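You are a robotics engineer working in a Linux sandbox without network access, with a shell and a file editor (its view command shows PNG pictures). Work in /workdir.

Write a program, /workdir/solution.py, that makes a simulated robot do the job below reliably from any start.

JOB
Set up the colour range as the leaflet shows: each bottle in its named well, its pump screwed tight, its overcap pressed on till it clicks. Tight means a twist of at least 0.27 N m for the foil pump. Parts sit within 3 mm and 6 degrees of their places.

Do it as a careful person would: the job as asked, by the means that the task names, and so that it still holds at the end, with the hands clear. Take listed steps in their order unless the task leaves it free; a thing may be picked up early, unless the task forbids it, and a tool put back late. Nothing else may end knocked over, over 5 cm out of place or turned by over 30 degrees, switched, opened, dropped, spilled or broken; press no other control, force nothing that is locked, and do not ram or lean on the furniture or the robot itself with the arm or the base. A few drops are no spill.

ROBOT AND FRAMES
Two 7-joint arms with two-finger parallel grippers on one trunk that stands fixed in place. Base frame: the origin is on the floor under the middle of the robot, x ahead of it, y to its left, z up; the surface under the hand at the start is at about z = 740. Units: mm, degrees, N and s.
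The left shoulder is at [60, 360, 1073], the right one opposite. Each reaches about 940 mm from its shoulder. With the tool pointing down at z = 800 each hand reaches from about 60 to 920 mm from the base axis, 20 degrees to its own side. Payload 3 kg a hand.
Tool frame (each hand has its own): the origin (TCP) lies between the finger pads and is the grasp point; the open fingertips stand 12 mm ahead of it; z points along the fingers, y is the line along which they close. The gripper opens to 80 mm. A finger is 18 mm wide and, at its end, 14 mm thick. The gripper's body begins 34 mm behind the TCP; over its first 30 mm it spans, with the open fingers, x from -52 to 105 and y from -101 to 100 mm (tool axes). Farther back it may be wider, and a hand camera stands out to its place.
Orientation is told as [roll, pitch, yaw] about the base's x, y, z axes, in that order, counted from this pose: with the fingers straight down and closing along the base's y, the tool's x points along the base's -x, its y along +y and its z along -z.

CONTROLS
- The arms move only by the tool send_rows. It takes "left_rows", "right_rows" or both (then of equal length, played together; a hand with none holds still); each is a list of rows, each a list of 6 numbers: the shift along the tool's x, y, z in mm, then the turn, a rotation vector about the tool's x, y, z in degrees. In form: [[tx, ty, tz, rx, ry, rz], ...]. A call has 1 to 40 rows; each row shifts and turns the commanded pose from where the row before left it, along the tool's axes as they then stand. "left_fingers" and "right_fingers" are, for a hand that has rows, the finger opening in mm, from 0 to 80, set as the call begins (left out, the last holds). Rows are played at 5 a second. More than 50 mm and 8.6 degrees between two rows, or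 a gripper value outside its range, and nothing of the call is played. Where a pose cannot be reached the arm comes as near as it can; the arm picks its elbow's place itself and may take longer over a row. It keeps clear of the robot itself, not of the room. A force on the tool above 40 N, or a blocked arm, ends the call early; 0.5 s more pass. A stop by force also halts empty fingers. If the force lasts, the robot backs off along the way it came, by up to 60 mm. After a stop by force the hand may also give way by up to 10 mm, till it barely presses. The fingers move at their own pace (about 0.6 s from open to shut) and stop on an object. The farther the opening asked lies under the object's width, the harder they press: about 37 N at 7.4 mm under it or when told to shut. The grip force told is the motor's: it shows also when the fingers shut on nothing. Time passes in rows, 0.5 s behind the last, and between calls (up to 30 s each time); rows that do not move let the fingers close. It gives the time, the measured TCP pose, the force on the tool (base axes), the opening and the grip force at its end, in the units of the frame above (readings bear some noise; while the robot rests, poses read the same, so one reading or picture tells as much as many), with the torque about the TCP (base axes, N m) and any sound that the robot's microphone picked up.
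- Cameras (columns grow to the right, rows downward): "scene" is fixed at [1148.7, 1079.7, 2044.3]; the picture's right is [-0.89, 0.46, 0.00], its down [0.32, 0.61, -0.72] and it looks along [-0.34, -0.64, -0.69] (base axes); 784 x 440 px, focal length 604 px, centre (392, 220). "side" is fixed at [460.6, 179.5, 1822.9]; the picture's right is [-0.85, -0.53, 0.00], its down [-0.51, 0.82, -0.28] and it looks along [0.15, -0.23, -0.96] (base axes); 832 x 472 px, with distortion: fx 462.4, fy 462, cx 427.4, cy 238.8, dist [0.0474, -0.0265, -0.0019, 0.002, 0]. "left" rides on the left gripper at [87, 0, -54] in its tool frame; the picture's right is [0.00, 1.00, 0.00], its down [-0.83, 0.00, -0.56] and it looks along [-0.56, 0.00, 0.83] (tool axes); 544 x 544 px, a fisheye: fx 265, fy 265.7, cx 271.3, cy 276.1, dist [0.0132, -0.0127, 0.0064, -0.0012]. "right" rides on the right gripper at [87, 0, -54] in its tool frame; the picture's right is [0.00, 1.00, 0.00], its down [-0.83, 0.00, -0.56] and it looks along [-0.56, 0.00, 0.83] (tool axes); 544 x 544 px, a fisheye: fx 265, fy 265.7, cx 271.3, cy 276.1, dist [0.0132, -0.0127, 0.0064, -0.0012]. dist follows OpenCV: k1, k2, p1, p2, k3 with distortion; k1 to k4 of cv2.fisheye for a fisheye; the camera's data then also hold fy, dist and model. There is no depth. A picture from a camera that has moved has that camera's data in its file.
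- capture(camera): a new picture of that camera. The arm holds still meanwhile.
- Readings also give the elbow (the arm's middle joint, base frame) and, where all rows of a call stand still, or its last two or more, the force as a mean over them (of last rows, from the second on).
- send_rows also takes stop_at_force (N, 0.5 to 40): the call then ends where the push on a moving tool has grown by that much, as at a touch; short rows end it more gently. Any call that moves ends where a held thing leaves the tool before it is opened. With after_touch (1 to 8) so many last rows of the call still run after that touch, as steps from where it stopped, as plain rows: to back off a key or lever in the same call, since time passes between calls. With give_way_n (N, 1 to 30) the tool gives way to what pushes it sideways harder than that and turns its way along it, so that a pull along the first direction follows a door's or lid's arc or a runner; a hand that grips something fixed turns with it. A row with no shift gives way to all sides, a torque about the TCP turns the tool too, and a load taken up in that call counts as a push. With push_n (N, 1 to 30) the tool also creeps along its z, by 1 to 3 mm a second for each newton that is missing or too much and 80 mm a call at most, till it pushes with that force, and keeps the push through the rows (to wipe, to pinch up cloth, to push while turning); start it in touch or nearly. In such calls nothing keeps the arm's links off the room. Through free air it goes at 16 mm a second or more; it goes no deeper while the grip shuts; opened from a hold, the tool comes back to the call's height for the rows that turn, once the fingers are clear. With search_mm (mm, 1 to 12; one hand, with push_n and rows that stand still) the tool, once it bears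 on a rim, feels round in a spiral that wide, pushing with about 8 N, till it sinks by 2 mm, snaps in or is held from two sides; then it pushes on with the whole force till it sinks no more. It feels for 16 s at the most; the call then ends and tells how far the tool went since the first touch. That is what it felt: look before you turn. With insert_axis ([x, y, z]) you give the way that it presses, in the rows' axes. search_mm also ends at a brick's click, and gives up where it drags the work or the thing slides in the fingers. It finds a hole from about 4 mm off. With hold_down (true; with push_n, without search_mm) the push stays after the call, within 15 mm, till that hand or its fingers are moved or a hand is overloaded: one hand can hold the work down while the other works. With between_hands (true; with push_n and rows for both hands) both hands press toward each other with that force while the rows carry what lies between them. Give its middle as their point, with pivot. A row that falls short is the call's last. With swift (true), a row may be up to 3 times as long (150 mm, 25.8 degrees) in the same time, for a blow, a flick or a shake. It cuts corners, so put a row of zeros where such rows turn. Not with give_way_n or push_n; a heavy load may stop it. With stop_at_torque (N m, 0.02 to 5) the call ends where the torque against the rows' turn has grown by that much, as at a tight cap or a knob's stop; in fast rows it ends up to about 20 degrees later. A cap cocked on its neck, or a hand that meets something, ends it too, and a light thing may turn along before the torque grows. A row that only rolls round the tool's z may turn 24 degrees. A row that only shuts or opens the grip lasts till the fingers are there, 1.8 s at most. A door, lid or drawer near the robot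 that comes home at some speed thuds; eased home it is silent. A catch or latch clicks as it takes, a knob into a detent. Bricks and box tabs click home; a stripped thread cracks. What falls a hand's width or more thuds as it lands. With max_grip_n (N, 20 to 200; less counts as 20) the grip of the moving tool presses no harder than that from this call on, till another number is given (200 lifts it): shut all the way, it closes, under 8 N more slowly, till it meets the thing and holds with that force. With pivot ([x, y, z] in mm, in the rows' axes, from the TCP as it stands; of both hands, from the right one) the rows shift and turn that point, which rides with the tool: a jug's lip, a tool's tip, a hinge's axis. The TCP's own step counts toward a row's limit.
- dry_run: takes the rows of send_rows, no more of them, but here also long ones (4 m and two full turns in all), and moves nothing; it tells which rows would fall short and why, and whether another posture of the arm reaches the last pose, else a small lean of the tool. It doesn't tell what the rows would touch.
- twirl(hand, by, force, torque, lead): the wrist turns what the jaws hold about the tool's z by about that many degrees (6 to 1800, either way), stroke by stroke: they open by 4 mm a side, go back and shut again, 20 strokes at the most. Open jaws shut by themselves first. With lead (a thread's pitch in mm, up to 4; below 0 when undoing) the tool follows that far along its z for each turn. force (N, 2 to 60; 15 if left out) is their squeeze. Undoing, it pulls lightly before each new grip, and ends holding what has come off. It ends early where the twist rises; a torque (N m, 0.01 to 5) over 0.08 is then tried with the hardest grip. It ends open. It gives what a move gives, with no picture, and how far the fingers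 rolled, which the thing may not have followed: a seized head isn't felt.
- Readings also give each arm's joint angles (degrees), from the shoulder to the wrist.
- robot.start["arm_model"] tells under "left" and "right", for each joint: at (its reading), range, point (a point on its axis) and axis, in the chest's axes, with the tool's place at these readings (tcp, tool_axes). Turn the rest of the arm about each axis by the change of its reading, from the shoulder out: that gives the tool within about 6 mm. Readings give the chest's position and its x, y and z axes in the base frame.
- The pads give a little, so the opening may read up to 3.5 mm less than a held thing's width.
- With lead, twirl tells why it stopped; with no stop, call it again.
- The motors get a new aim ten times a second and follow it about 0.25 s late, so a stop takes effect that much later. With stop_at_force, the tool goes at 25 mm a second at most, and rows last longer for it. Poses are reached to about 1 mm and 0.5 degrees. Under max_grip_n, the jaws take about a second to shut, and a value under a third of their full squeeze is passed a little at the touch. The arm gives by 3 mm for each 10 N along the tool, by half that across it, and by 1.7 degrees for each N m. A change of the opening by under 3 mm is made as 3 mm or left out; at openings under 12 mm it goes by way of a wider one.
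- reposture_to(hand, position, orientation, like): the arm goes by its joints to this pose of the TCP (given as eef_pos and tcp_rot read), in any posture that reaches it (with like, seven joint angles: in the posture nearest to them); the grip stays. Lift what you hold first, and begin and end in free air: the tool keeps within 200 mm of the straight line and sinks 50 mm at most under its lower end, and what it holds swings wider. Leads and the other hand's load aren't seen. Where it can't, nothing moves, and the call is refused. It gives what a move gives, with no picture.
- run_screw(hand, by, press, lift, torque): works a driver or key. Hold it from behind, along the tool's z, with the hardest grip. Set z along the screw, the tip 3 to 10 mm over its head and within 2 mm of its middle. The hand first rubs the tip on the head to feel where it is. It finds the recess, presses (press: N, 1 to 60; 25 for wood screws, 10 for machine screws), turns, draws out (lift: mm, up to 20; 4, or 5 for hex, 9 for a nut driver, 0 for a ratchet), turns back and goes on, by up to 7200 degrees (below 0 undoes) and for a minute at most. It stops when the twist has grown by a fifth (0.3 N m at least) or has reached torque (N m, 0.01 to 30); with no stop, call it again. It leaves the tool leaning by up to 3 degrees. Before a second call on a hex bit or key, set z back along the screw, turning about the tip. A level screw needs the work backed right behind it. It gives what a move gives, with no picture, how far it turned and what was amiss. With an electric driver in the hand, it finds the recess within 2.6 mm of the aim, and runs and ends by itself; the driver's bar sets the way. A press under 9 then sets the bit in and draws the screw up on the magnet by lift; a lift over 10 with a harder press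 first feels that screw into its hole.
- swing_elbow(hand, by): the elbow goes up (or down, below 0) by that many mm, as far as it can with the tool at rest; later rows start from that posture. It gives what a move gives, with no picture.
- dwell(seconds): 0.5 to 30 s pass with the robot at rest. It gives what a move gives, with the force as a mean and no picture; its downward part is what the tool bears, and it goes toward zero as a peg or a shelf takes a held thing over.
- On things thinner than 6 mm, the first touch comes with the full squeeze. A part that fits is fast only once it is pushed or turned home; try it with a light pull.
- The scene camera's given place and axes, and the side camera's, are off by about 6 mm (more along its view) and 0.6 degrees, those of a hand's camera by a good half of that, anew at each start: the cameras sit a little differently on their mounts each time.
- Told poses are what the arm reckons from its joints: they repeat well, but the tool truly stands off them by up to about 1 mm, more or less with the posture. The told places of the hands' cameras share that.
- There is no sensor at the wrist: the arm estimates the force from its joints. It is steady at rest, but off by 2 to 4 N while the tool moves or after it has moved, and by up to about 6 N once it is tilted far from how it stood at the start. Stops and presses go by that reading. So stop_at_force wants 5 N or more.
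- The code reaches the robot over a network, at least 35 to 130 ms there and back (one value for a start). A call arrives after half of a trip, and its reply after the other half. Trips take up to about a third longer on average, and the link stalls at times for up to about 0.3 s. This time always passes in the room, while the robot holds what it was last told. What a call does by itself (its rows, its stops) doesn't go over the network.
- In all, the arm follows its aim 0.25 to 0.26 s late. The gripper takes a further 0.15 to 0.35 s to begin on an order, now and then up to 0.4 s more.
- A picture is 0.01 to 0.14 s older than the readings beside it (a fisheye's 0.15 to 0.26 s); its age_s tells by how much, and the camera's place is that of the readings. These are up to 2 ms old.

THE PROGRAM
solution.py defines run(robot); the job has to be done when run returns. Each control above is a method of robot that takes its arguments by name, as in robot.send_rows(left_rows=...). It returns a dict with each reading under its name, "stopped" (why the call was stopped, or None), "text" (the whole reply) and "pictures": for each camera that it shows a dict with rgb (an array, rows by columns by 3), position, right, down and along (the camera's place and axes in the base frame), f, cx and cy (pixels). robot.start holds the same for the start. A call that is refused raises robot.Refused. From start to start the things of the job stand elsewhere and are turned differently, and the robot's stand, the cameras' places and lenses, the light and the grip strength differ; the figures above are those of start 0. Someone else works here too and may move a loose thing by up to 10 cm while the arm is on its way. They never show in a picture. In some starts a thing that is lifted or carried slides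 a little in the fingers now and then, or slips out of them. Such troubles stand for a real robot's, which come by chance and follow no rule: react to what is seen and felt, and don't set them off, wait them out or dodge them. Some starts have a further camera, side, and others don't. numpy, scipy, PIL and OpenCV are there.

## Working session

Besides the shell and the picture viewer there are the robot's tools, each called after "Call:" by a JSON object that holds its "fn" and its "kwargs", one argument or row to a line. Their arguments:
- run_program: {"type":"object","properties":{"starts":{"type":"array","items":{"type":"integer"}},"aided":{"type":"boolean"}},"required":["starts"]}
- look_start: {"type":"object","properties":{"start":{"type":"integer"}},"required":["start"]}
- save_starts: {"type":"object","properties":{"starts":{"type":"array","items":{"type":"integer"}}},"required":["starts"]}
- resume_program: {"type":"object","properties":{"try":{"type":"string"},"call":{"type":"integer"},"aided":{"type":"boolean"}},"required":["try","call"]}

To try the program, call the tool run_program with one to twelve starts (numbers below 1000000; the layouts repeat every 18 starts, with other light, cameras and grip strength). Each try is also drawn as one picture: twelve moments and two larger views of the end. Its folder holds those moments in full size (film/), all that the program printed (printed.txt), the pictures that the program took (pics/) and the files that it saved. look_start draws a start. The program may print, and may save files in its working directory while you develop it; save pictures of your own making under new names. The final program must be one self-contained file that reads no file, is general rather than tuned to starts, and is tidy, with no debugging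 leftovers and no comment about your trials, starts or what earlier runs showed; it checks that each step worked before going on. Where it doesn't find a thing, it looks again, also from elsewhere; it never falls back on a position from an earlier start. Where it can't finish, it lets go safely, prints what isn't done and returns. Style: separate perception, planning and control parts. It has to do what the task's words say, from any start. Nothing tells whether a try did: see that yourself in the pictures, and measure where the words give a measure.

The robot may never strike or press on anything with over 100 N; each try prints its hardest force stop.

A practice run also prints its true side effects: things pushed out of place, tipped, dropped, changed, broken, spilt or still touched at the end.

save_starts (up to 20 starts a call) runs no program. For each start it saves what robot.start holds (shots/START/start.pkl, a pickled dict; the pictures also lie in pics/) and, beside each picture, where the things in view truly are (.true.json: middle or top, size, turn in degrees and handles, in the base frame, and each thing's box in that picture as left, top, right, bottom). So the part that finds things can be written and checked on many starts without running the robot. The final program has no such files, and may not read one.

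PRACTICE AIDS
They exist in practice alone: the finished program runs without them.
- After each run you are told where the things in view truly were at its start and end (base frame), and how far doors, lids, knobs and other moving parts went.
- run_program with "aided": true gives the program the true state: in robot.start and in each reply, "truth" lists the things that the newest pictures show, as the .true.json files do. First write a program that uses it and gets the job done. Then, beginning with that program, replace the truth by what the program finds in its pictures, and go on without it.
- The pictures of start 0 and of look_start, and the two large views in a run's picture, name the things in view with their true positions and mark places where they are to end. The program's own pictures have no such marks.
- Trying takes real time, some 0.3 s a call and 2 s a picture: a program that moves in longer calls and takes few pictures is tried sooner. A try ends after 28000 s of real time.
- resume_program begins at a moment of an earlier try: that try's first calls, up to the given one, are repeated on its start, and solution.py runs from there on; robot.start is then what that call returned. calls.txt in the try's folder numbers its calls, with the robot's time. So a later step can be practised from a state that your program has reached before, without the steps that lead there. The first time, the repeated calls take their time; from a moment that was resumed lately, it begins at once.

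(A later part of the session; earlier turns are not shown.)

Call:
{"fn": "run_program", "kwargs": {
  "starts": [128,129,136,138],
  "aided": true
}}

```text
start 128: the program ran to its end; ended at 3731 s after 2660 calls; force stops 2, the hardest at 40 N; side effects: none; picture: runs/038_start128/film.png
truly, at the start (base frame, mm): display bottle middle [811.0, 209.0, 812.0], turned 36.0 degrees; display bottle middle [828.0, 396.0, 812.0], turned 152.0 degrees; display bottle middle [560.0, 67.0, 812.0], turned -59.0 degrees; display bottle middle [713.0, 300.0, 812.0], turned 48.0 degrees; display bottle middle [560.0, 400.0, 812.0], turned 62.0 degrees; foil pump middle [637.0, -226.0, 829.0], turned -90.0 degrees; pump overcap middle [635.0, 134.0, 761.0], turned -73.0 degrees; foil pump middle [637.0, -276.0, 829.0], turned -90.0 degrees; pump overcap middle [784.0, 269.0, 761.0], turned 94.0 degrees; foil pump middle [637.0, -326.0, 829.0], turned -90.0 degrees; pump overcap middle [825.0, 125.0, 761.0], turned 131.0 degrees; foil pump middle [637.0, -376.0, 829.0], turned -90.0 degrees; pump overcap middle [620.0, 235.0, 761.0], turned -5.0 degrees; foil pump middle [637.0, -426.0, 829.0], turned -90.0 degrees; pump overcap middle [547.0, 244.0, 761.0], turned 179.0 degrees; first foil pump head middle [637.0, -226.0, 901.0], slid to -0.0 (shut 0.0, open 5.0)
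truly, at the end (base frame, mm): display bottle middle [757.0, 98.0, 820.0], turned -97.0 degrees; display bottle middle [757.0, 33.0, 820.0], turned 90.0 degrees; display bottle middle [747.0, -48.0, 795.0], turned -160.0 degrees; display bottle middle [622.0, 425.0, 19.0], turned -126.0 degrees; display bottle middle [740.0, -175.0, 822.0], turned -37.0 degrees; foil pump middle [757.0, 98.0, 831.0], turned -103.0 degrees; pump overcap middle [908.0, 22.0, 754.0], turned 62.0 degrees; foil pump middle [757.0, 33.0, 831.0], turned 134.0 degrees; pump overcap middle [757.0, 98.0, 901.0], turned 85.0 degrees; foil pump middle [801.0, -100.0, 772.0], turned -173.0 degrees; pump overcap middle [803.0, -11.0, 764.0], turned -44.0 degrees; foil pump middle [743.0, -38.0, 795.0], turned 20.0 degrees; pump overcap middle [757.0, 33.0, 901.0], turned -75.0 degrees; foil pump middle [580.0, -193.0, 764.0], turned -74.0 degrees; pump overcap middle [881.0, 23.0, 752.0], turned 153.0 degrees
truly, parts that move: first foil pump head slides from 0 (shut) to 5 (open) mm: -0 at the start, -0 to -0 on the way, -0 at the end; third foil pump head slides from 0 (shut) to 5 (open) mm: -0 at the start, -0 to -0 on the way, -0 at the end; fifth foil pump head slides from 0 (shut) to 5 (open) mm: -0 at the start, -0 to -0 on the way, -0 at the end; second foil pump head slides from 0 (shut) to 5 (open) mm: -0 at the start, -0 to -0 on the way, -0 at the end; fourth foil pump head slides from 0 (shut) to 5 (open) mm: -0 at the start, -0 to -0 on the way, -0 at the end
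the amber bottle slipped out of the left hand; trying anew
no bottle is found for the amber well; trying anew
no bottle is found for the amber well; trying anew
no bottle is found for the amber well; trying anew
no bottle is found for the amber well; trying anew
no bottle is found for the amber well; trying anew
the pump slipped out of the right hand; trying anew
the pump is not where it was; trying anew
no pump can be brought to the clear well; trying anew
no pump can be brought to the clear well; trying anew
no pump can be brought to the clear well; trying anew
no pump can be brought to the clear well; trying anew
no pump can be brought to the clear well; trying anew
the overcap slipped out of the left hand; trying anew
the overcap is not where it was; trying anew
the blue bottle leans; standing it upright
the blue bottle leans; standing it upright
the blue bottle leans; standing it upright
the overcap is not where it was; trying anew
the overcap is not where it was; trying anew
the blue bottle leans; standing it upright
the overcap is not where it was; trying anew
the blue bottle leans; standing it upright
the blue bottle leans; standing it upright
the blue bottle leans; standing it upright
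the clear bottle is not where it was; trying anew
no bottle is found for the clear well; trying anew
no bottle is found for the clear well; trying anew
no bottle is found for the clear well; trying anew
no bottle is found for the clear well; trying anew
no bottle is found for the clear well; trying anew
the blue bottle leans; standing it upright
the blue bottle leans; standing it upright
the blue bottle leans; standing it upright
no overcap can be brought to the blue well; trying anew
the blue bottle leans; standing it upright
the blue bottle leans; standing it upright
the blue bottle leans; standing it upright
Not done: the blue well has no clicked overcap; the amber well has no bottle; the clear well has no bottle; the blue bottle leans.

start 129: the program ran to its end; ended at 2123 s after 1512 calls; force stops 1, the hardest at 40 N; side effects: none; picture: runs/038_start129/film.png
truly, at the start (base frame, mm): display bottle middle [515.0, -237.0, 812.0], turned -166.0 degrees; display bottle middle [403.0, 243.0, 812.0], turned -48.0 degrees; display bottle middle [399.0, 117.0, 812.0], turned -131.0 degrees; display bottle middle [448.0, 41.0, 812.0], turned 9.0 degrees; display bottle middle [644.0, 299.0, 812.0], turned -171.0 degrees; foil pump middle [487.0, -326.0, 829.0], turned -90.0 degrees; pump overcap middle [599.0, 67.0, 761.0], turned -171.0 degrees; foil pump middle [487.0, -376.0, 829.0], turned -90.0 degrees; pump overcap middle [471.0, -81.0, 761.0], turned -130.0 degrees; foil pump middle [487.0, -426.0, 829.0], turned -90.0 degrees; pump overcap middle [518.0, -133.0, 761.0], turned 33.0 degrees; foil pump middle [487.0, -476.0, 829.0], turned -90.0 degrees; pump overcap middle [500.0, 111.0, 761.0], turned 137.0 degrees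; foil pump middle [487.0, -526.0, 829.0], turned -90.0 degrees; pump overcap middle [425.0, -83.0, 761.0], turned -109.0 degrees; second foil pump head middle [487.0, -376.0, 901.0], slid to -0.0 (shut 0.0, open 5.0)
truly, at the end (base frame, mm): display bottle middle [606.0, -1.0, 820.0], turned 98.0 degrees; display bottle middle [606.0, -65.0, 820.0], turned -144.0 degrees; display bottle middle [606.0, -130.0, 820.0], turned 87.0 degrees; display bottle middle [764.0, -123.0, 759.0], turned -11.0 degrees; display bottle middle [606.0, -258.0, 820.0], turned 5.0 degrees; foil pump middle [606.0, -1.0, 831.0], turned 10.0 degrees; pump overcap middle [606.0, -65.0, 901.0], turned 134.0 degrees; foil pump middle [606.0, -130.0, 831.0], turned 57.0 degrees; pump overcap middle [606.0, -130.0, 901.0], turned -176.0 degrees; foil pump middle [606.0, -65.0, 831.0], turned 20.0 degrees; pump overcap middle [508.0, -272.0, 762.0], turned 136.0 degrees; foil pump middle [564.0, -369.0, 764.0], turned -167.0 degrees; pump overcap middle [606.0, -1.0, 901.0], turned 120.0 degrees; foil pump middle [606.0, -258.0, 831.0], turned -14.0 degrees; pump overcap middle [606.0, -258.0, 901.0], turned -25.0 degrees; pump hanger middle [487.0, -426.0, 808.0], turned -90.0 degrees
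truly, parts that move: second foil pump head slides from 0 (shut) to 5 (open) mm: -0 at the start, -0 to -0 on the way, -0 at the end; first foil pump head slides from 0 (shut) to 5 (open) mm: -0 at the start, -0 to -0 on the way, -0 at the end; third foil pump head slides from 0 (shut) to 5 (open) mm: -0 at the start, -0 to -0 on the way, -0 at the end; fourth foil pump head slides from 0 (shut) to 5 (open) mm: -0 at the start, -0 to -0 on the way, -0 at the end; fifth foil pump head slides from 0 (shut) to 5 (open) mm: -0 at the start, -0 to -0 on the way, -0 at the end
the amber bottle slipped out of the right hand; trying anew
no bottle can be brought to the amber well; trying anew
no bottle can be brought to the amber well; trying anew
no bottle can be brought to the amber well; trying anew
no bottle can be brought to the amber well; trying anew
no bottle can be brought to the amber well; trying anew
the pump slipped out of the right hand; trying anew
the overcap slipped out of the left hand; trying anew
the overcap is not where it was; trying anew
Not done: the amber well has no bottle.

start 136: the program ran to its end; ended at 3047 s after 2110 calls; force stops 1, the hardest at 40 N; side effects: none; picture: runs/038_start136/film.png
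truly, at the start (base frame, mm): display bottle middle [549.0, 85.0, 812.0], turned -104.0 degrees; display bottle middle [655.0, 293.0, 812.0], turned -36.0 degrees; display bottle middle [698.0, 183.0, 812.0], turned -168.0 degrees; display bottle middle [722.0, 46.0, 812.0], turned 2.0 degrees; display bottle middle [695.0, 424.0, 759.0], turned -10.0 degrees; foil pump middle [537.0, -276.0, 829.0], turned -90.0 degrees; pump overcap middle [695.0, 133.0, 761.0], turned -115.0 degrees; foil pump middle [537.0, -326.0, 829.0], turned -90.0 degrees; pump overcap middle [464.0, 125.0, 761.0], turned 75.0 degrees; foil pump middle [537.0, -376.0, 829.0], turned -90.0 degrees; pump overcap middle [505.0, -44.0, 761.0], turned 78.0 degrees; foil pump middle [537.0, -426.0, 829.0], turned -90.0 degrees; pump overcap middle [503.0, 169.0, 761.0], turned -105.0 degrees; foil pump middle [537.0, -476.0, 829.0], turned -90.0 degrees; pump overcap middle [566.0, -171.0, 761.0], turned 56.0 degrees; first foil pump head middle [537.0, -276.0, 901.0], slid to -0.0 (shut 0.0, open 5.0)
truly, at the end (base frame, mm): display bottle middle [655.0, 48.0, 820.0], turned 160.0 degrees; display bottle middle [655.0, -16.0, 820.0], turned -168.0 degrees; display bottle middle [655.0, -79.0, 820.0], turned 68.0 degrees; display bottle middle [654.0, -143.0, 820.0], turned 169.0 degrees; display bottle middle [655.0, -207.0, 820.0], turned 89.0 degrees; foil pump middle [655.0, 48.0, 831.0], turned 9.0 degrees; pump overcap middle [655.0, -16.0, 901.0], turned 125.0 degrees; foil pump middle [655.0, -16.0, 831.0], turned -13.0 degrees; pump overcap middle [655.0, 48.0, 901.0], turned 61.0 degrees; foil pump middle [655.0, -79.0, 831.0], turned -20.0 degrees; pump overcap middle [655.0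, -79.0, 901.0], turned -60.0 degrees; foil pump middle [587.0, -122.0, 770.0], turned -3.0 degrees; pump overcap middle [587.0, -251.0, 764.0], turned -165.0 degrees; foil pump middle [654.0, -143.0, 831.0], turned 44.0 degrees; pump overcap middle [571.0, -174.0, 761.0], turned -32.0 degrees; pump hanger middle [537.0, -376.0, 808.0], turned -90.0 degrees
truly, parts that move: first foil pump head slides from 0 (shut) to 5 (open) mm: -0 at the start, -0 to -0 on the way, -0 at the end; third foil pump head slides from 0 (shut) to 5 (open) mm: -0 at the start, -0 to -0 on the way, -0 at the end; fourth foil pump head slides from 0 (shut) to 5 (open) mm: -0 at the start, -0 to -0 on the way, -0 at the end; fifth foil pump head slides from 0 (shut) to 5 (open) mm: -0 at the start, -0 to -0 on the way, -0 at the end; second foil pump head slides from 0 (shut) to 5 (open) mm: -0 at the start, -0 to -0 on the way, -0 at the end
the amber bottle slipped out of the left hand; trying anew
no bottle can be brought to the amber well; trying anew
the clear bottle slipped out of the left hand; trying anew
the pump slipped out of the right hand; trying anew
no pump can be brought to the clear well; trying anew
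no pump can be brought to the clear well; trying anew
no pump can be brought to the clear well; trying anew
no pump can be brought to the clear well; trying anew
no pump can be brought to the clear well; trying anew
no pump can be brought to the clear well; trying anew
the overcap slipped out of the left hand; trying anew
no overcap can be brought to the amber well; trying anew
no overcap can be brought to the amber well; trying anew
no overcap can be brought to the amber well; trying anew
no overcap can be brought to the amber well; trying anew
the clear bottle slipped out of the right hand; trying anew
no overcap can be brought to the amber well; trying anew
Not done: the amber well has no clicked overcap; the clear well has no bottle.

start 138: the program ran to its end; ended at 2013 s after 1431 calls; force stops 0; side effects: none; picture: runs/038_start138/film.png
truly, at the start (base frame, mm): display bottle middle [484.0, 229.0, 812.0], turned 62.0 degrees; display bottle middle [748.0, 363.0, 812.0], turned -67.0 degrees; display bottle middle [512.0, 78.0, 812.0], turned 73.0 degrees; display bottle middle [475.0, 395.0, 812.0], turned 149.0 degrees; display bottle middle [551.0, 409.0, 812.0], turned -137.0 degrees; foil pump middle [537.0, -226.0, 829.0], turned -90.0 degrees; pump overcap middle [451.0, 132.0, 761.0], turned -122.0 degrees; foil pump middle [537.0, -276.0, 829.0], turned -90.0 degrees; pump overcap middle [681.0, 313.0, 761.0], turned -109.0 degrees; foil pump middle [537.0, -326.0, 829.0], turned -90.0 degrees; pump overcap middle [686.0, 356.0, 761.0], turned 74.0 degrees; foil pump middle [537.0, -376.0, 829.0], turned -90.0 degrees; pump overcap middle [502.0, -81.0, 761.0], turned 65.0 degrees; foil pump middle [537.0,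 -426.0, 829.0], turned -90.0 degrees; pump overcap middle [526.0, 155.0, 761.0], turned -56.0 degrees; first foil pump head middle [537.0, -226.0, 901.0], slid to -0.0 (shut 0.0, open 5.0)
truly, at the end (base frame, mm): display bottle middle [656.0, 98.0, 820.0], turned -96.0 degrees; display bottle middle [656.0, 34.0, 820.0], turned 170.0 degrees; display bottle middle [719.0, 219.0, 812.0], turned 29.0 degrees; display bottle middle [789.0, -125.0, 759.0], turned 0.0 degrees; display bottle middle [656.0, -158.0, 820.0], turned 110.0 degrees; foil pump middle [656.0, 98.0, 831.0], turned -39.0 degrees; pump overcap middle [656.0, 98.0, 901.0], turned -60.0 degrees; foil pump middle [656.0, 34.0, 831.0], turned -100.0 degrees; pump overcap middle [656.0, 34.0, 901.0], turned -135.0 degrees; foil pump middle [656.0, -158.0, 831.0], turned -10.0 degrees; pump overcap middle [686.0, 356.0, 761.0], turned 74.0 degrees; foil pump middle [537.0, -376.0, 829.0], turned -90.0 degrees; pump overcap middle [656.0, -158.0, 901.0], turned 116.0 degrees; foil pump middle [537.0, -426.0, 829.0], turned -90.0 degrees; pump overcap middle [595.0, -270.0, 764.0], turned -15.0 degrees; fifth foil pump head middle [537.0, -426.0, 901.0], slid to -0.0 (shut 0.0, open 5.0)
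truly, parts that move: first foil pump head slides from 0 (shut) to 5 (open) mm: -0 at the start, -0 to -0 on the way, -0 at the end; third foil pump head slides from 0 (shut) to 5 (open) mm: -0 at the start, -0 to -0 on the way, -0 at the end; fifth foil pump head slides from 0 (shut) to 5 (open) mm: -0 at the start, -0 to -0 on the way, -0 at the end; second foil pump head slides from 0 (shut) to 5 (open) mm: -0 at the start, -0 to -0 on the way, -0 at the end; fourth foil pump head slides from 0 (shut) to 5 (open) mm: -0 at the start, -0 to -0 on the way, -0 at the end
the amber bottle slipped out of the left hand; trying anew
no bottle can be brought to the amber well; trying anew
no bottle can be brought to the amber well; trying anew
no bottle can be brought to the amber well; trying anew
no bottle can be brought to the amber well; trying anew
the blue bottle slipped out of the left hand; trying anew
no bottle can be brought to the amber well; trying anew
the overcap slipped out of the right hand; trying anew
Not done: the blue well has no bottle; the amber well has no bottle.
```

```bash
cd /workdir; for s in 128 129 136 138; do echo == $s; grep -nE "!!|make_room" runs/038_start$s/log.txt | grep -vE "standing it|gain -?0.0[0-2]" | sed -E 's/\.[0-9]\b//g; s/, /,/g; s/@\[[^]]*\]/ /; s/; trying anew//' | awk '{k=$0; sub(/^[0-9]+:/,"",k); sub(/ t [0-9]+$/,"",k); if(!(k in seen)) print; seen[k]=1}' | cut -c1-150; done
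```

```text
== 128
225:!! INJECT bottle (-74,40) 12
227:!! the amber bottle slipped out of the left hand
258:!! UNFOUND display bottle [622,425,19] local [-131,454,-756] tilt 90 yaw -126 [-2,39]
610:!! no bottle is found for the amber well
936:!! INJECT pump (75,-60) 12
938:!! the pump slipped out of the right hand
975:!! found pump ax[0.21,-0.97,-0.11] local [58,-127,-11] true-err [0,0,-2] tilt 99 yaw -173
1118:!! the pump is not where it was
1156:!! found pump ax[0.96,0.28,0] local [-118,-147,-11] true-err [1,-0,-0] tilt 90 yaw -74
1157:!! UNFOUND display bottle [757,41,822] local [2,70,47] tilt 8 yaw 90 [757,886]
1158:!! UNFOUND display bottle [747,-48,795] local [-8,-18,20] tilt 90 yaw -160 [768,821]
1160:!! UNFOUND display bottle [740,-175,822] local [-15,-145,47] tilt 26 yaw -37 [756,887]
1161:!! UNFOUND foil pump [757,42,832] local [2,71,57] tilt 8 yaw 135 [764,900]
1162:!! UNFOUND foil pump [743,-38,795] local [-12,-8,20] tilt 90 yaw 20 [775,814]
1164:!! shove pump ax[0.21,-0.97,-0.11] local [58,-127,-11] None t 1
1165:!! shove pump ax[0.96,0.28,0] local [-118,-147,-11] None t 0
1166:>> make_room pump ax[0.21,-0.97,-0.11] clear
1168:!! no pump can be brought to the clear well
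1361:!! INJECT overcap (-70,-110) 130
1363:!! the overcap slipped out of the left hand
1403:!! found overcap ax[1,0,0] local [-148,-116,-13] true-err [0,-0,-0] tilt 90 yaw -85
1489:!! the overcap is not where it was
1524:!! found overcap ax[-0.05,-1,0] local [-189,103,-13] true-err [0,0,-0] tilt 90 yaw 177
1527:!! UNFOUND display bottle [740,-175,822] local [-15,-145,47] tilt 26 yaw -37 [757,887]
1536:!! lean blue 2 gain 0.07 tilt 20 true-err [-9,7,38] tilt 90 yaw 20
1552:!! lean blue 2 gain 0.07 tilt 20 true-err [-9,8,38] tilt 90 yaw 20
1568:!! lean blue 2 gain 0.08 tilt 20 true-err [-8,6,38] tilt 90 yaw 20
1676:!! found overcap ax[0,0,1] local [142,47,-21] true-err [0,0,0] tilt 180 yaw 81
1677:!! UNFOUND display bottle [747,-47,794] local [-8,-17,19] tilt 90 yaw -159 [768,821]
1680:!! UNFOUND foil pump [743,-38,794] local [-12,-8,19] tilt 90 yaw 21 [776,813]
1812:!! found overcap ax[0,0,1] local [48,18,-11] true-err [1,0,0] tilt 180 yaw -47
1823:!! lean blue 2 gain 0.07 tilt 19 true-err [-9,7,39] tilt 90 yaw 21
1840:!! lean blue 2 gain 0.05 tilt 20 true-err [-11,12,39] tilt 90 yaw 21
1944:!! found bottle ax[0.11,-0.98,0.19] local [-63,-219,-6] true-err [-47,-74,-53] tilt 26 yaw -37
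1990:!! UNFOUND pump overcap [908,22,754] local [153,51,-21] tilt 180 yaw 62 [740,768]
1992:!! UNFOUND pump overcap [881,23,752] local [126,52,-23] tilt 90 yaw 153 [736,767]
1999:!! lean blue 2 gain 0.07 tilt 20 true-err [-8,3,38] tilt 90 yaw 20
2015:!! lean blue 2 gain 0.08 tilt 20 true-err [-9,4,38] tilt 90 yaw 20
2470:!! shove overcap ax[0,0,1] local [48,18,-11] None t 4
2471:>> make_room overcap ax[0,0,1] blue
2479:!! the clear bottle is not where it was
2517:!! found overcap ax[0.45,0.89,0] local [126,51,-23] true-err [0,-0,-0] tilt 90 yaw 153
2571:!! no bottle is found for the clear well
2590:!! lean blue 2 gain 0.08 tilt 20 true-err [-8,4,38] tilt 90 yaw 20
2606:!! lean blue 2 gain 0.07 tilt 20 true-err [-8,4,38] tilt 90 yaw 20
2672:!! shove overcap ax[0.49,0.87,0] local [125,52,-23] None t 1
2675:!! no overcap can be brought to the blue well
2696:!! lean blue 2 gain 0.06 tilt 20 true-err [-9,6,38] tilt 90 yaw 20
2728:!! lean blue 2 gain 0.06 tilt 20 true-err [-9,4,38] tilt 90 yaw 20
2740:!! Not done: the blue well has no clicked overcap; the amber well has no bottle; the clear well has no bottle; the blue bottle leans.
== 129
179:!! INJECT bottle (100,-40) 12
181:!! the amber bottle slipped out of the right hand
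213:!! found bottle ax[-0.03,1,0.05] local [99,-13,-8] true-err [0,-0,-2] tilt 90 yaw -179
215:!! shove amber bottle ax[-0.03,1,0.05] local [99,-13,-8] ('right',[54,202,0],13,'tilt',14,'z',23) t 1
255:!! found bottle ax[-0.04,1,0.05] local [101,-4,-9] true-err [-0,-0,-2] tilt 90 yaw -179
256:!! shove amber bottle ax[-0.04,1,0.05] local [101,-4,-9] ('right',[54,202,0],13,'tilt',14,'z',23) t 1
327:!! found bottle ax[0,0.98,0] local [158,7,-16] true-err [-0,1,-0] tilt 90 yaw -11
328:!! shove amber bottle ax[0,0.98,0] local [158,7,-16] None t 1
329:>> make_room amber bottle ax[0,0.98,0] amber
358:!! no bottle can be brought to the amber well
877:!! INJECT pump (-45,-250) 12
879:!! the pump slipped out of the right hand
916:!! found pump ax[-0.23,0.97,0] local [-53,-182,-11] true-err [0,0,-0] tilt 90 yaw -167
1241:!! INJECT overcap (-120,-150) 25
1243:!! the overcap slipped out of the left hand
1307:!! found overcap ax[0.68,0.73,0] local [-98,-142,-13] true-err [-1,0,-0] tilt 90 yaw 136
1364:!! the overcap is not where it was
1396:!! found overcap ax[-0.61,-0,0] local [-48,193,-13] true-err [-0,0,-0] tilt 90 yaw 142
1637:!! Not done: the amber well has no bottle.
== 136
195:!! INJECT bottle (70,30) 12
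197:!! the amber bottle slipped out of the left hand
241:!! found bottle ax[-0.02,1,0] local [66,57,-6] true-err [-2,0,-0] tilt 90 yaw -178
243:!! shove amber bottle ax[-0.02,1,0] local [66,57,-6] ('right',[23,87,0],17,'tilt',46,'z',25) t 1
286:!! found bottle ax[-0.04,1,0] local [76,72,-6] true-err [-1,-0,-0] tilt 90 yaw -178
287:!! shove amber bottle ax[-0.04,1,0] local [76,72,-6] None t 1
288:>> make_room amber bottle ax[-0.04,1,0] amber
346:!! shove amber bottle ax[-0.04,1,0] local [76,72,-6] ('right',[0,-270,0],14,'tilt',14,'z',23) t 2
416:!! found bottle ax[-0.01,1,0] local [77,42,-6] true-err [0,0,0] tilt 90 yaw -179
417:!! shove amber bottle ax[-0.01,1,0] local [77,42,-6] ('right',[0,-240,0],16,'tilt',14,'z',23) t 2
457:!! found bottle ax[-0.09,1,0] local [82,14,-6] true-err [1,0,0] tilt 90 yaw -175
458:!! shove amber bottle ax[-0.09,1,0] local [82,14,-6] ('right',[0,-240,0],18,'tilt',14,'z',23) t 2
509:!! found bottle ax[-0.09,1,0] local [82,6,-6] true-err [0,-0,0] tilt 90 yaw -175
510:!! shove amber bottle ax[-0.09,1,0] local [82,6,-6] ('right',[0,-240,0],18,'tilt',14,'z',23) t 2
549:!! found bottle ax[-0.09,1,0] local [82,-3,-6] true-err [1,-0,-0] tilt 90 yaw -175
550:!! shove amber bottle ax[-0.09,1,0] local [82,-3,-6] ('right',[-0,150,0],11,'tilt',32,'z',25) t 2
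592:!! found bottle ax[-0.12,0.99,0.04] local [81,7,-8] true-err [0,-0,-1] tilt 90 yaw -174
594:!! no bottle can be brought to the amber well
674:!! the clear bottle slipped out of the left hand
692:!! UNFOUND display bottle [681,408,763] local [27,487,-12] tilt 97 yaw -3 [729,796]
747:!! found bottle ax[0.11,0.99,-0] local [27,488,-12] true-err [0,0,-0] tilt 97 yaw -3
779:!! shove amber bottle ax[-0.12,0.99,0.04] local [81,7,-8] ('right',[-0,150,0],12,'tilt',14,'z',23) t 1
823:!! found bottle ax[0.07,1,0.01] local [93,79,-8] true-err [1,-0,-1] tilt 90 yaw 176
824:!! shove amber bottle ax[0.07,1,0.01] local [93,79,-8] ('right',[-0,150,0],17,'tilt',14,'z',23) t 1
867:!! found bottle ax[0.12,0.99,0.02] local [103,212,-8] true-err [1,-0,-1] tilt 90 yaw 172
1104:!! INJECT pump (-72,-40) 12
1106:!! the pump slipped out of the right hand
1187:!! found pump ax[-0.03,1,0] local [-65,11,-11] true-err [-0,-0,-0] tilt 90 yaw 2
1188:!! UNFOUND pump overcap [571,-174,761] local [-83,-94,-14] tilt 89 yaw -32 [746,777]
1360:!! shove pump ax[-0.03,1,0] local [-65,11,-11] ('right',[-0,210,0],14,'tilt',46,'z',22) t 1
1408:!! found pump ax[0.02,0.99,-0.11] local [-65,15,-12] true-err [0,0,-1] tilt 97 yaw -3
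1410:!! shove pump ax[0.02,0.99,-0.11] local [-65,15,-12] None t 1
1411:>> make_room pump ax[0.02,0.99,-0.11] clear
1413:!! no pump can be brought to the clear well
1588:!! INJECT overcap (-68,-172) 90
1590:!! the overcap slipped out of the left hand
1690:!! found overcap ax[0,0,1] local [-67,-170,-11] true-err [-0,0,0] tilt 0 yaw -165
1816:!! shove overcap ax[-0.55,-0.84,-0] local [-83,-94,-13] None t 1
1817:!! shove overcap ax[0,0,1] local [-67,-170,-11] None t 2
1818:>> make_room overcap ax[-0.55,-0.84,-0] amber
1848:!! no overcap can be brought to the amber well
2237:!! the clear bottle slipped out of the right hand
2269:!! found bottle ax[-0.01,-0.01,1] local [0,-127,47] true-err [-0,-0,2] tilt 0 yaw 89
2312:!! Not done: the amber well has no clicked overcap; the clear well has no bottle.
== 138
181:!! INJECT bottle (65,-60) 12
183:!! the amber bottle slipped out of the left hand
217:!! found bottle ax[0.04,1,0] local [68,-33,-6] true-err [-1,0,-0] tilt 90 yaw -2
219:!! shove amber bottle ax[0.04,1,0] local [68,-33,-6] None t 1
220:>> make_room amber bottle ax[0.04,1,0] amber
246:!! shove amber bottle ax[0.04,1,0] local [68,-33,-6] ('right',[0,-180,0],10,'tilt',32,'z',13) t 1
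325:!! found bottle ax[0.01,1,0] local [132,-95,-16] true-err [-1,-0,-0] tilt 90 yaw 0
326:!! shove amber bottle ax[0.01,1,0] local [132,-95,-16] None t 0
327:>> make_room amber bottle ax[0.01,1,0] amber
329:!! no bottle can be brought to the amber well
746:!! the blue bottle slipped out of the left hand
776:!! found bottle ax[0,0,1] local [65,248,37] true-err [0,0,0] tilt 0 yaw 44
1344:!! INJECT overcap (-60,-240) 25
1346:!! the overcap slipped out of the right hand
1430:!! found overcap ax[0,0,1] local [-61,-240,-11] true-err [-0,-0,0] tilt 0 yaw -15
1548:!! Not done: the blue well has no bottle; the amber well has no bottle.
```

View /workdir/runs/038_start128/film.png

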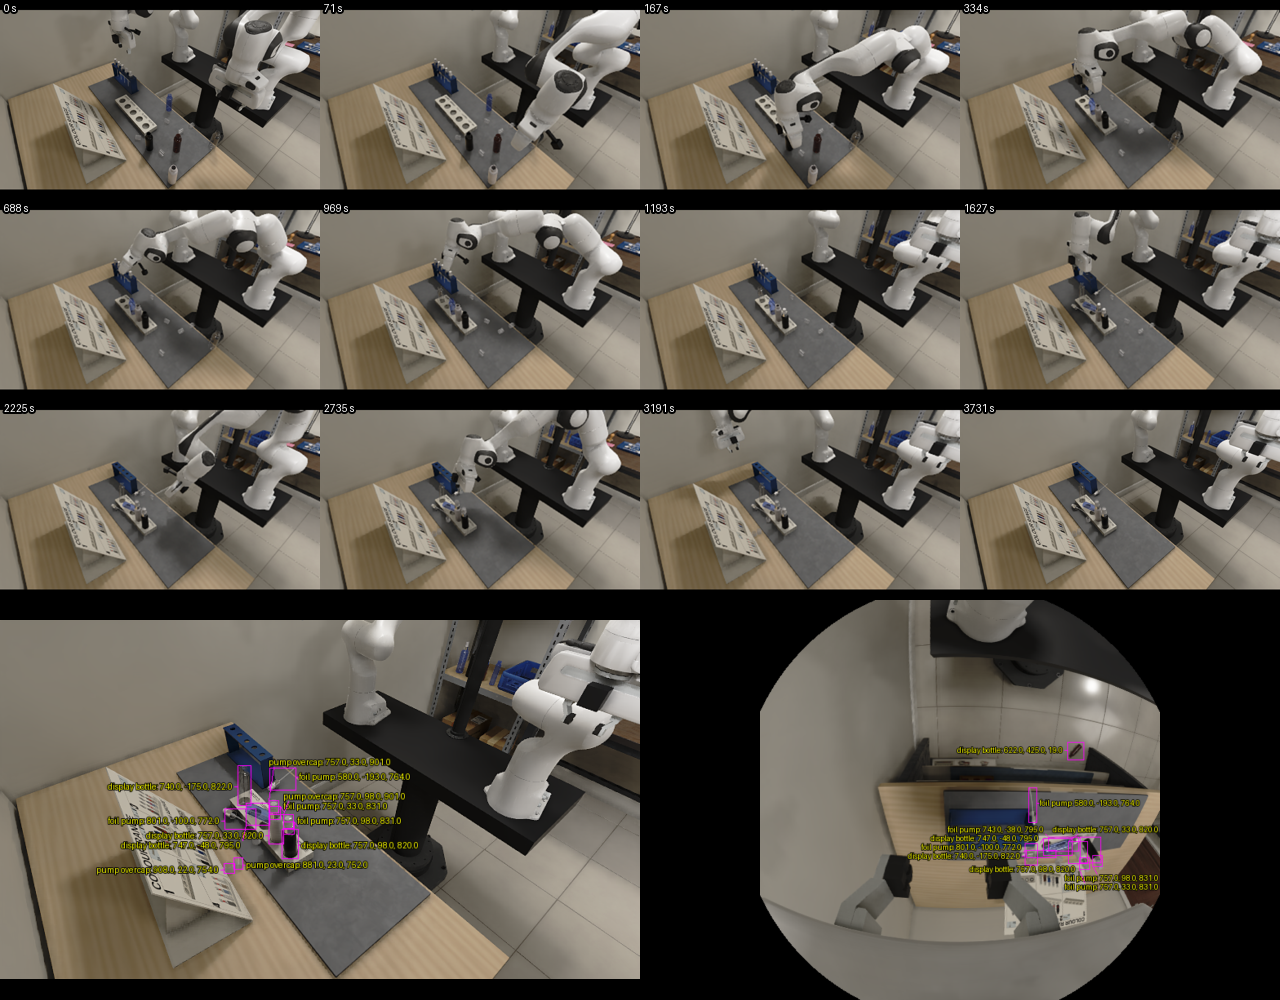

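```bash
cd /workdir && sed -n '1076,1118p' runs/038_start128/log.txt | grep -vE "pic |dwell" | sed -E 's/ q7 -?[0-9]+//; s/ Tz [-0-9.]+//; s/ t [0-9.]+//; s/, /,/g' | cut -c1-230
```

```text
   1084 r 7 {'force': 7.0} p [638.2,-426.1,882.6] r [  0.   0. -45.] F [-1.1,-0.1,0.5] w 41.4 g 0.0  
   1085 r 4 {'n': 20.0,'fingers': 0.0} p [638.2,-426.1,882.6] r [  0.   0. -45.] F [-1.0,-0.1,0.5] w 26.2 g 16.2  
   1086 r 4 {'n': 200.0,'fingers': 0.0} p [638.2,-426.1,882.6] r [  0.   0. -45.] F [-1.0,-0.2,0.5] w 25.9 g 26.8  
   1087 r 11  p [637.2,-426.0,1004.3] r [  0.   0. -45.] F [-0.2,-0.4,0.0] w 25.9 g 26.5 true-err [-0.1,-0.7,-0.3] tilt 0 yaw -90.0 
>> insert clear
   1089 r 2  p [637.4,-426.3,1034.6] r [  0.   0. -45.] F [0.5,-0.4,-1.4] w 25.9 g 26.8 true-err [0.1,-0.0,0.0] tilt 0 yaw -90.0 
   1090 r 10  p [757.6,-158.3,1034.7] r [  0.   0. -45.] F [-1.3,-0.1,-0.4] w 25.9 g 27.0 true-err [0.6,-0.9,0.1] tilt 0 yaw -90.0 
   above right q [12. 35.  6. 74. -3. 71. 63.] elbow [299.9,-301.0,1285.9] cost 1.8
   held pump gain 0.03 moved [0.0,0.0,-0.8] swung 0.0 before true-err [0.8,-0.2,-0.0] tilt 0 yaw -90.0 after true-err [0.8,-0.2,0.8] ti
   1093 r 2  p [757.8,-158.6,1014.7] r [  0.   0. -45.] F [0.3,-0.2,-0.2] w 25.9 g 26.4 true-err [0.7,-0.3,0.1] tilt 0 yaw -90.0 
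   stack clear 1 moved [-2.6,-0.7] q 0.00 true-err [-0.6,5.1,-1.5] tilt 8 yaw -43.0
   1096 r 1  p [755.1,-159.7,1011.8] r [  0.   0. -45.] F [-0.5,-1.3,-1.7] w 25.9 g 26.2 true-err [1.0,-0.4,0.2] tilt 0 yaw -90.0 
   1097 r 27 {'force': 7.0} p [755.1,-159.1,985.2] r [  0.   0. -45.] F [0.0,0.9,1.2] w 25.9 g 26.4 true-err [1.1,-0.7,0.6] tilt 0 yaw -90.0 ["stopped in row 8 (right hand): the force on the tool changed by as much as was asked; t
   1098 r 21 {'force': 7.0} p [755.7,-159.2,985.1] r [  0.   0. -45.] F [-0.1,0.1,1.3] w 25.9 g 26.9 true-err [0.7,-0.8,0.5] tilt 0 yaw -90.0 ["stopped in row 3 (right hand): the force on the tool changed by as much as was asked; 
>>> work_in clear
   1099 r 1  p [755.5,-159.7,985.0] r [  0.   0. -45.] F [-0.1,0.5,4.6] w 25.9 g 26.9 true-err [0.7,-0.2,0.4] tilt 1 yaw -90.0 
   1100 r 40  p [753.9,-160.3,982.0] r [ 0.  0. 54.] F [0.1,0.7,0.5] w 25.9 g 26.3 true-err [0.7,-0.4,0.4] tilt 0 yaw 9.0 
   1101 r 21 {'force': 7.0} p [755.0,-158.6,904.0] r [ 0. -0. 54.] F [0.0,-0.3,-0.4] w 25.9 g 26.4 true-err [-2.9,-5.3,-0.6] tilt 8 yaw 9.0 ["stopped in row 19 (right hand): the force on the tool changed by as much as was asked; t
   1102 r 5 {'force': 7.0} p [754.4,-158.6,903.9] r [-0. -1. 54.] F [0.5,0.5,-0.3] w 25.9 g 26.3 true-err [-3.3,-5.4,-0.7] tilt 8 yaw 9.0 ["stopped in row 3 (right hand): the force on the tool changed by as much as was asked; the 
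>>> work_in clear
   1103 r 1  p [754.8,-158.7,903.8] r [ 0. -0. 54.] F [1.6,1.4,3.8] w 25.9 g 27.1 true-err [-3.3,-5.5,-0.8] tilt 8 yaw 9.0 
   1104 r 40  p [752.3,-161.7,900.7] r [ 0.  0. -5.] F [-1.0,-0.5,-1.2] w 26.1 g 26.9 true-err [-8.0,-0.5,0.1] tilt 10 yaw -50.0 
   1105 r 4 {'force': 7.0} p [753.5,-160.2,893.4] r [ 0.  0. -5.] F [-0.9,0.0,-0.6] w 26.1 g 27.1 true-err [-7.8,-0.1,-0.2] tilt 10 yaw -50.0 ["stopped in row 4 (right hand): the force on the tool changed by as much as was asked; 
   1106 r 3 {'force': 7.0} p [753.7,-160.1,893.5] r [ 0.  0. -5.] F [-1.0,-0.4,-0.1] w 26.1 g 26.3 true-err [-7.6,0.0,-0.1] tilt 10 yaw -50.0 ["stopped in row 2 (right hand): the force on the tool changed by as much as was asked; 
>>> let_stand clear
   1107 r 4 {'fingers': 41.0} p [753.8,-160.5,893.2] r [ 0.  0. -5.] F [-0.5,-0.1,0.1] w 41.1 g 0.1  
   1108 r 4  p [753.3,-160.9,937.8] r [ 0.  0. -5.] F [0.4,0.1,-1.0] w 41.1 g 0.1  
   stack clear 2 moved [0.4,1.2] q -0.09 true-err [14.8,17.3,-1.5] tilt 26 yaw -37.0
   1112 r 1  p [753.4,-160.5,952.0] r [ 0.  0. -5.] F [-0.8,-0.3,-0.2] w 41.1 g 0.1  
   1113 r 6  p [746.6,-150.3,998.6] r [  0. -14. -45.] F [0.5,-0.2,-0.9] w 41.1 g 0.1  
   above right q [ 20.  31.  -1.  88. -15.  56.  72.] elbow [277.9,-280.9,1303.1] cost 0.4
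   1117 r 7  p [743.6,-157.2,999.7] r [ -0. -14.   0.] F [-0.1,-0.3,-1.1] w 41.1 g 0.0  
   above right q [  9.  26.   9.  97. -12.  45.  24.] elbow [269.0,-311.9,1320.2] cost 0.4
   1121 r 7  p [746.5,-166.5,999.7] r [  0. -14.  45.] F [-1.8,-1.5,-1.3] w 41.1 g 0.0  
   above right q [ -4.  28.  22.  96.  -4.  46. -28.] elbow [279.0,-344.9,1315.1] cost 0.5
   stack clear 2 moved [0.2,-0.4] q -0.06 true-err [14.9,16.9,-1.5] tilt 26 yaw -37.0
!! the pump is not where it was; trying anew
```

```bash
cd /workdir && for a in "129 215,226" "136 346,362" "138 246,262"; do set -- $a; sed -n "$2p" runs/038_start$1/log.txt | grep -E "force'|shove" | sed -E 's/ q7 -?[0-9]+//; s/ Tz [-0-9.]+//; s/ t [0-9.]+//; s/, /,/g' | cut -c1-190; done
```

```text
!! shove amber bottle@[704.1,-143.3,766.7]ax[-0.03,1.0,0.05] local [99.6,-13.9,-8.3] ('right',[54.0,202.9,0.0],13.1,'tilt',14.0,'z',23.2)
>> shove
   218 r 7 {'force': 7.0} p [678.2,-237.0,790.3] r [-14.   0. 142.] F [1.3,0.3,1.7] w 0.0 g 25.8  
   219 r 40 {'force': 12.0} p [687.9,-204.9,793.3] r [-14.   0. 142.] F [0.9,-0.7,2.6] w 0.0 g 25.7  ["stopped in row 9 (right hand): the force on the tool changed by as much as was asked; t
!! shove amber bottle@[731.0,-7.7,768.7]ax[-0.04,1.0,0.0] local [76.7,72.1,-6.3] ('right',[0.2,-270.0,0.0],14.8,'tilt',14.0,'z',23.2)
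>> shove
   342 r 8 {'force': 7.0} p [730.8,82.5,792.2] r [-14.   0. 180.] F [-0.6,2.6,-1.1] w 0.0 g 26.7  
   343 r 40 {'force': 12.0} p [731.1,37.7,792.6] r [-14.   0. 180.] F [0.0,2.1,-0.3] w 0.0 g 26.3  ["stopped in row 11 (right hand): the force on the tool changed by as much as was asked; th
!! shove amber bottle@[723.4,-63.5,768.7]ax[0.04,1.0,0.0] local [68.3,-33.5,-6.3] ('right',[0.2,-180.0,0.0],10.5,'tilt',32.8,'z',13.6)
>> shove
   251 r 7 {'force': 7.0} p [723.6,21.7,781.4] r [-14. -30. 120.] F [-0.1,0.0,-0.3] w 0.0 g 21.4  
   252 r 38 {'force': 12.0} p [726.0,-158.0,780.4] r [-14. -30. 120.] F [0.7,-0.9,-0.9] w 0.0 g 21.2  
```

```bash
cd /workdir && grep -h "leaflet" runs/03[0-8]*/log.txt | awk '{print ($0 ~ /None/) ? "none" : "found"}' | sort | uniq -c; grep -nE "BOTTLE\b[^.]|SHAPES" src/*.py | cut -c1-170; cat ed.py
```

```text
     59 found
src/a_model.py:144:BOTTLE = Shape("bottle", ((0, 95, 18.7, 18.7), (95, 106, 18.7, 11), (106, 125, 11.2, 11.2)))
src/a_model.py:147:SHAPES = (BOTTLE, PUMP, CAP)
src/a_model.py:288:        return BOTTLE if not self.parts else PUMP if not self.tight else CAP if not self.clicked else None
src/a_model.py:292:        if shape is BOTTLE:
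src/a_model.py:293:            return Part(BOTTLE, self.floor)
src/a_model.py:305:        return [Part(shape, self.floor + height * UP) for shape, height in zip(SHAPES, heights)]
src/a_model.py:349:        return seats + [seat.raised(RIM_CATCH) for seat in seats if shape is not BOTTLE] + \
src/a_model.py:355:            if part.shape is not BOTTLE and np.linalg.norm(part.foot - well.seat(part.shape).foot) < RIM_CATCH / 2:
src/a_model.py:388:        if self.missing(BOTTLE) and not self.searched:
src/b2b_contour.py:5:    BOTTLE: np.array([(0, 0), (0, 14.5), (0.9, 16.7), (2.4, 17.8), (4.5, 18.2), (95, 18.2), (99, 17.6), (102, 16),
src/b2b_contour.py:16:    profile = PROFILES[part.shape][{BOTTLE: slice(1, -2), PUMP: slice(-1), CAP: slice(2, -1)}[part.shape]]
src/b4_looks.py:29:    bottles = world.all_loose(BOTTLE)
src/b4_looks.py:30:    free = [i for i, well in enumerate(world.wells) if not well.has(BOTTLE)]
src/b4_looks.py:34:            if not world.missing(BOTTLE):
src/c2_grips.py:12:FITS = {BOTTLE: Fit(118.0, 106.5, 22.4, 42.0, (20.0, 200.0)), PUMP: Fit(18.0, 4.5, 27.0, 41.0, (20.0, 200.0)),
src/c2_grips.py:14:BY_BODY = FITS[BOTTLE]._replace(width=36.4, opening=54.0, squeezes=(20.0,))
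src/c2_grips.py:51:    if shape is BOTTLE:
src/c2_grips.py:52:        grips += [grip_across(BOTTLE, tilt, 30.0, BY_BODY, 3.0) for tilt in both_ways(90, 105, 120)]
src/c2_grips.py:170:        ways += [(True, angle) for angle in range(0, 360, 45)] * (part.shape is not BOTTLE or part.lying)
src/e2_eyes.py:14:    FAINT, PROVED, PLAIN = {BOTTLE: 0.03, PUMP: 0.06, CAP: 0.03}, {BOTTLE: 0.1, PUMP: 0.12, CAP: 0.15}, 0.13
src/e2_eyes.py:107:        for shape in SHAPES:
src/e2_eyes.py:114:        for lying in {BOTTLE: (False, True), PUMP: (True,), CAP: (True, False)}[shape]:
src/e2_eyes.py:147:                part.tints = tint_misfit(part, [trace[0] for trace in tracing.traces], self.white) if shape is BOTTLE else None
src/e2_eyes.py:162:        for shape in SHAPES:
src/e2_eyes.py:173:        self.world.searched = self.fruitless[BOTTLE] > 1
src/e3_skills.py:7:    ENTRY = {BOTTLE: -WELL_FLOOR, PUMP: BOTTLE.top - PUMP_SEATED - PUMP.bottom, CAP: PUMP.top - CAP_RESTING}
src/e3_skills.py:107:                if shape is not BOTTLE and self.SEATED < short < entered:
src/e3_skills.py:110:                return self.let_stand(hand, well, shape is BOTTLE or short <= self.SEATED)
src/e4_job.py:24:        steps = {BOTTLE: self.stand_bottle, PUMP: self.fit_pump, CAP: self.fit_cap}
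src/e4_job.py:27:            well = min(due, key=lambda well: (SHAPES.index(well.due), tries[well, well.due] // 2))
src/e4_job.py:91:                                         if part.shape is not BOTTLE and part.distance(goal.foot) < 8])
src/e4_job.py:100:        return self.lay_aside(self.world.loose[-1], well.seat(BOTTLE), [part])
src/e4_job.py:139:                for bottle in sorted(self.world.all_loose(BOTTLE), key=lambda bottle: bottle.distance(cap.middle)) + [None]:
src/e4_job.py:142:                    self.lay_aside(bottle, wells[bottle.colour].seat(BOTTLE), [cap])
src/e4_job.py:145:        self.eyes.search(BOTTLE)
src/e4_job.py:147:        hand = self.fetch(lambda: [bottle for bottle in self.loose(BOTTLE) if bottle.colour == well.name], well, BOTTLE)
src/e4_job.py:189:        lacks = {BOTTLE: "no bottle", PUMP: "no tight pump", CAP: "no clicked overcap"}
def sub(path, old, new):
    s = open(path).read()
    assert s.count(old) == 1, (path, old[:70], s.count(old))
    open(path, 'w').write(s.replace(old, new))
def between(path, first, after, new):
    s = open(path).read()
    a = s.index(first); b = s.index(after, a) if after else len(s)
    open(path, 'w').write(s[:a] + new + s[b:])
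```

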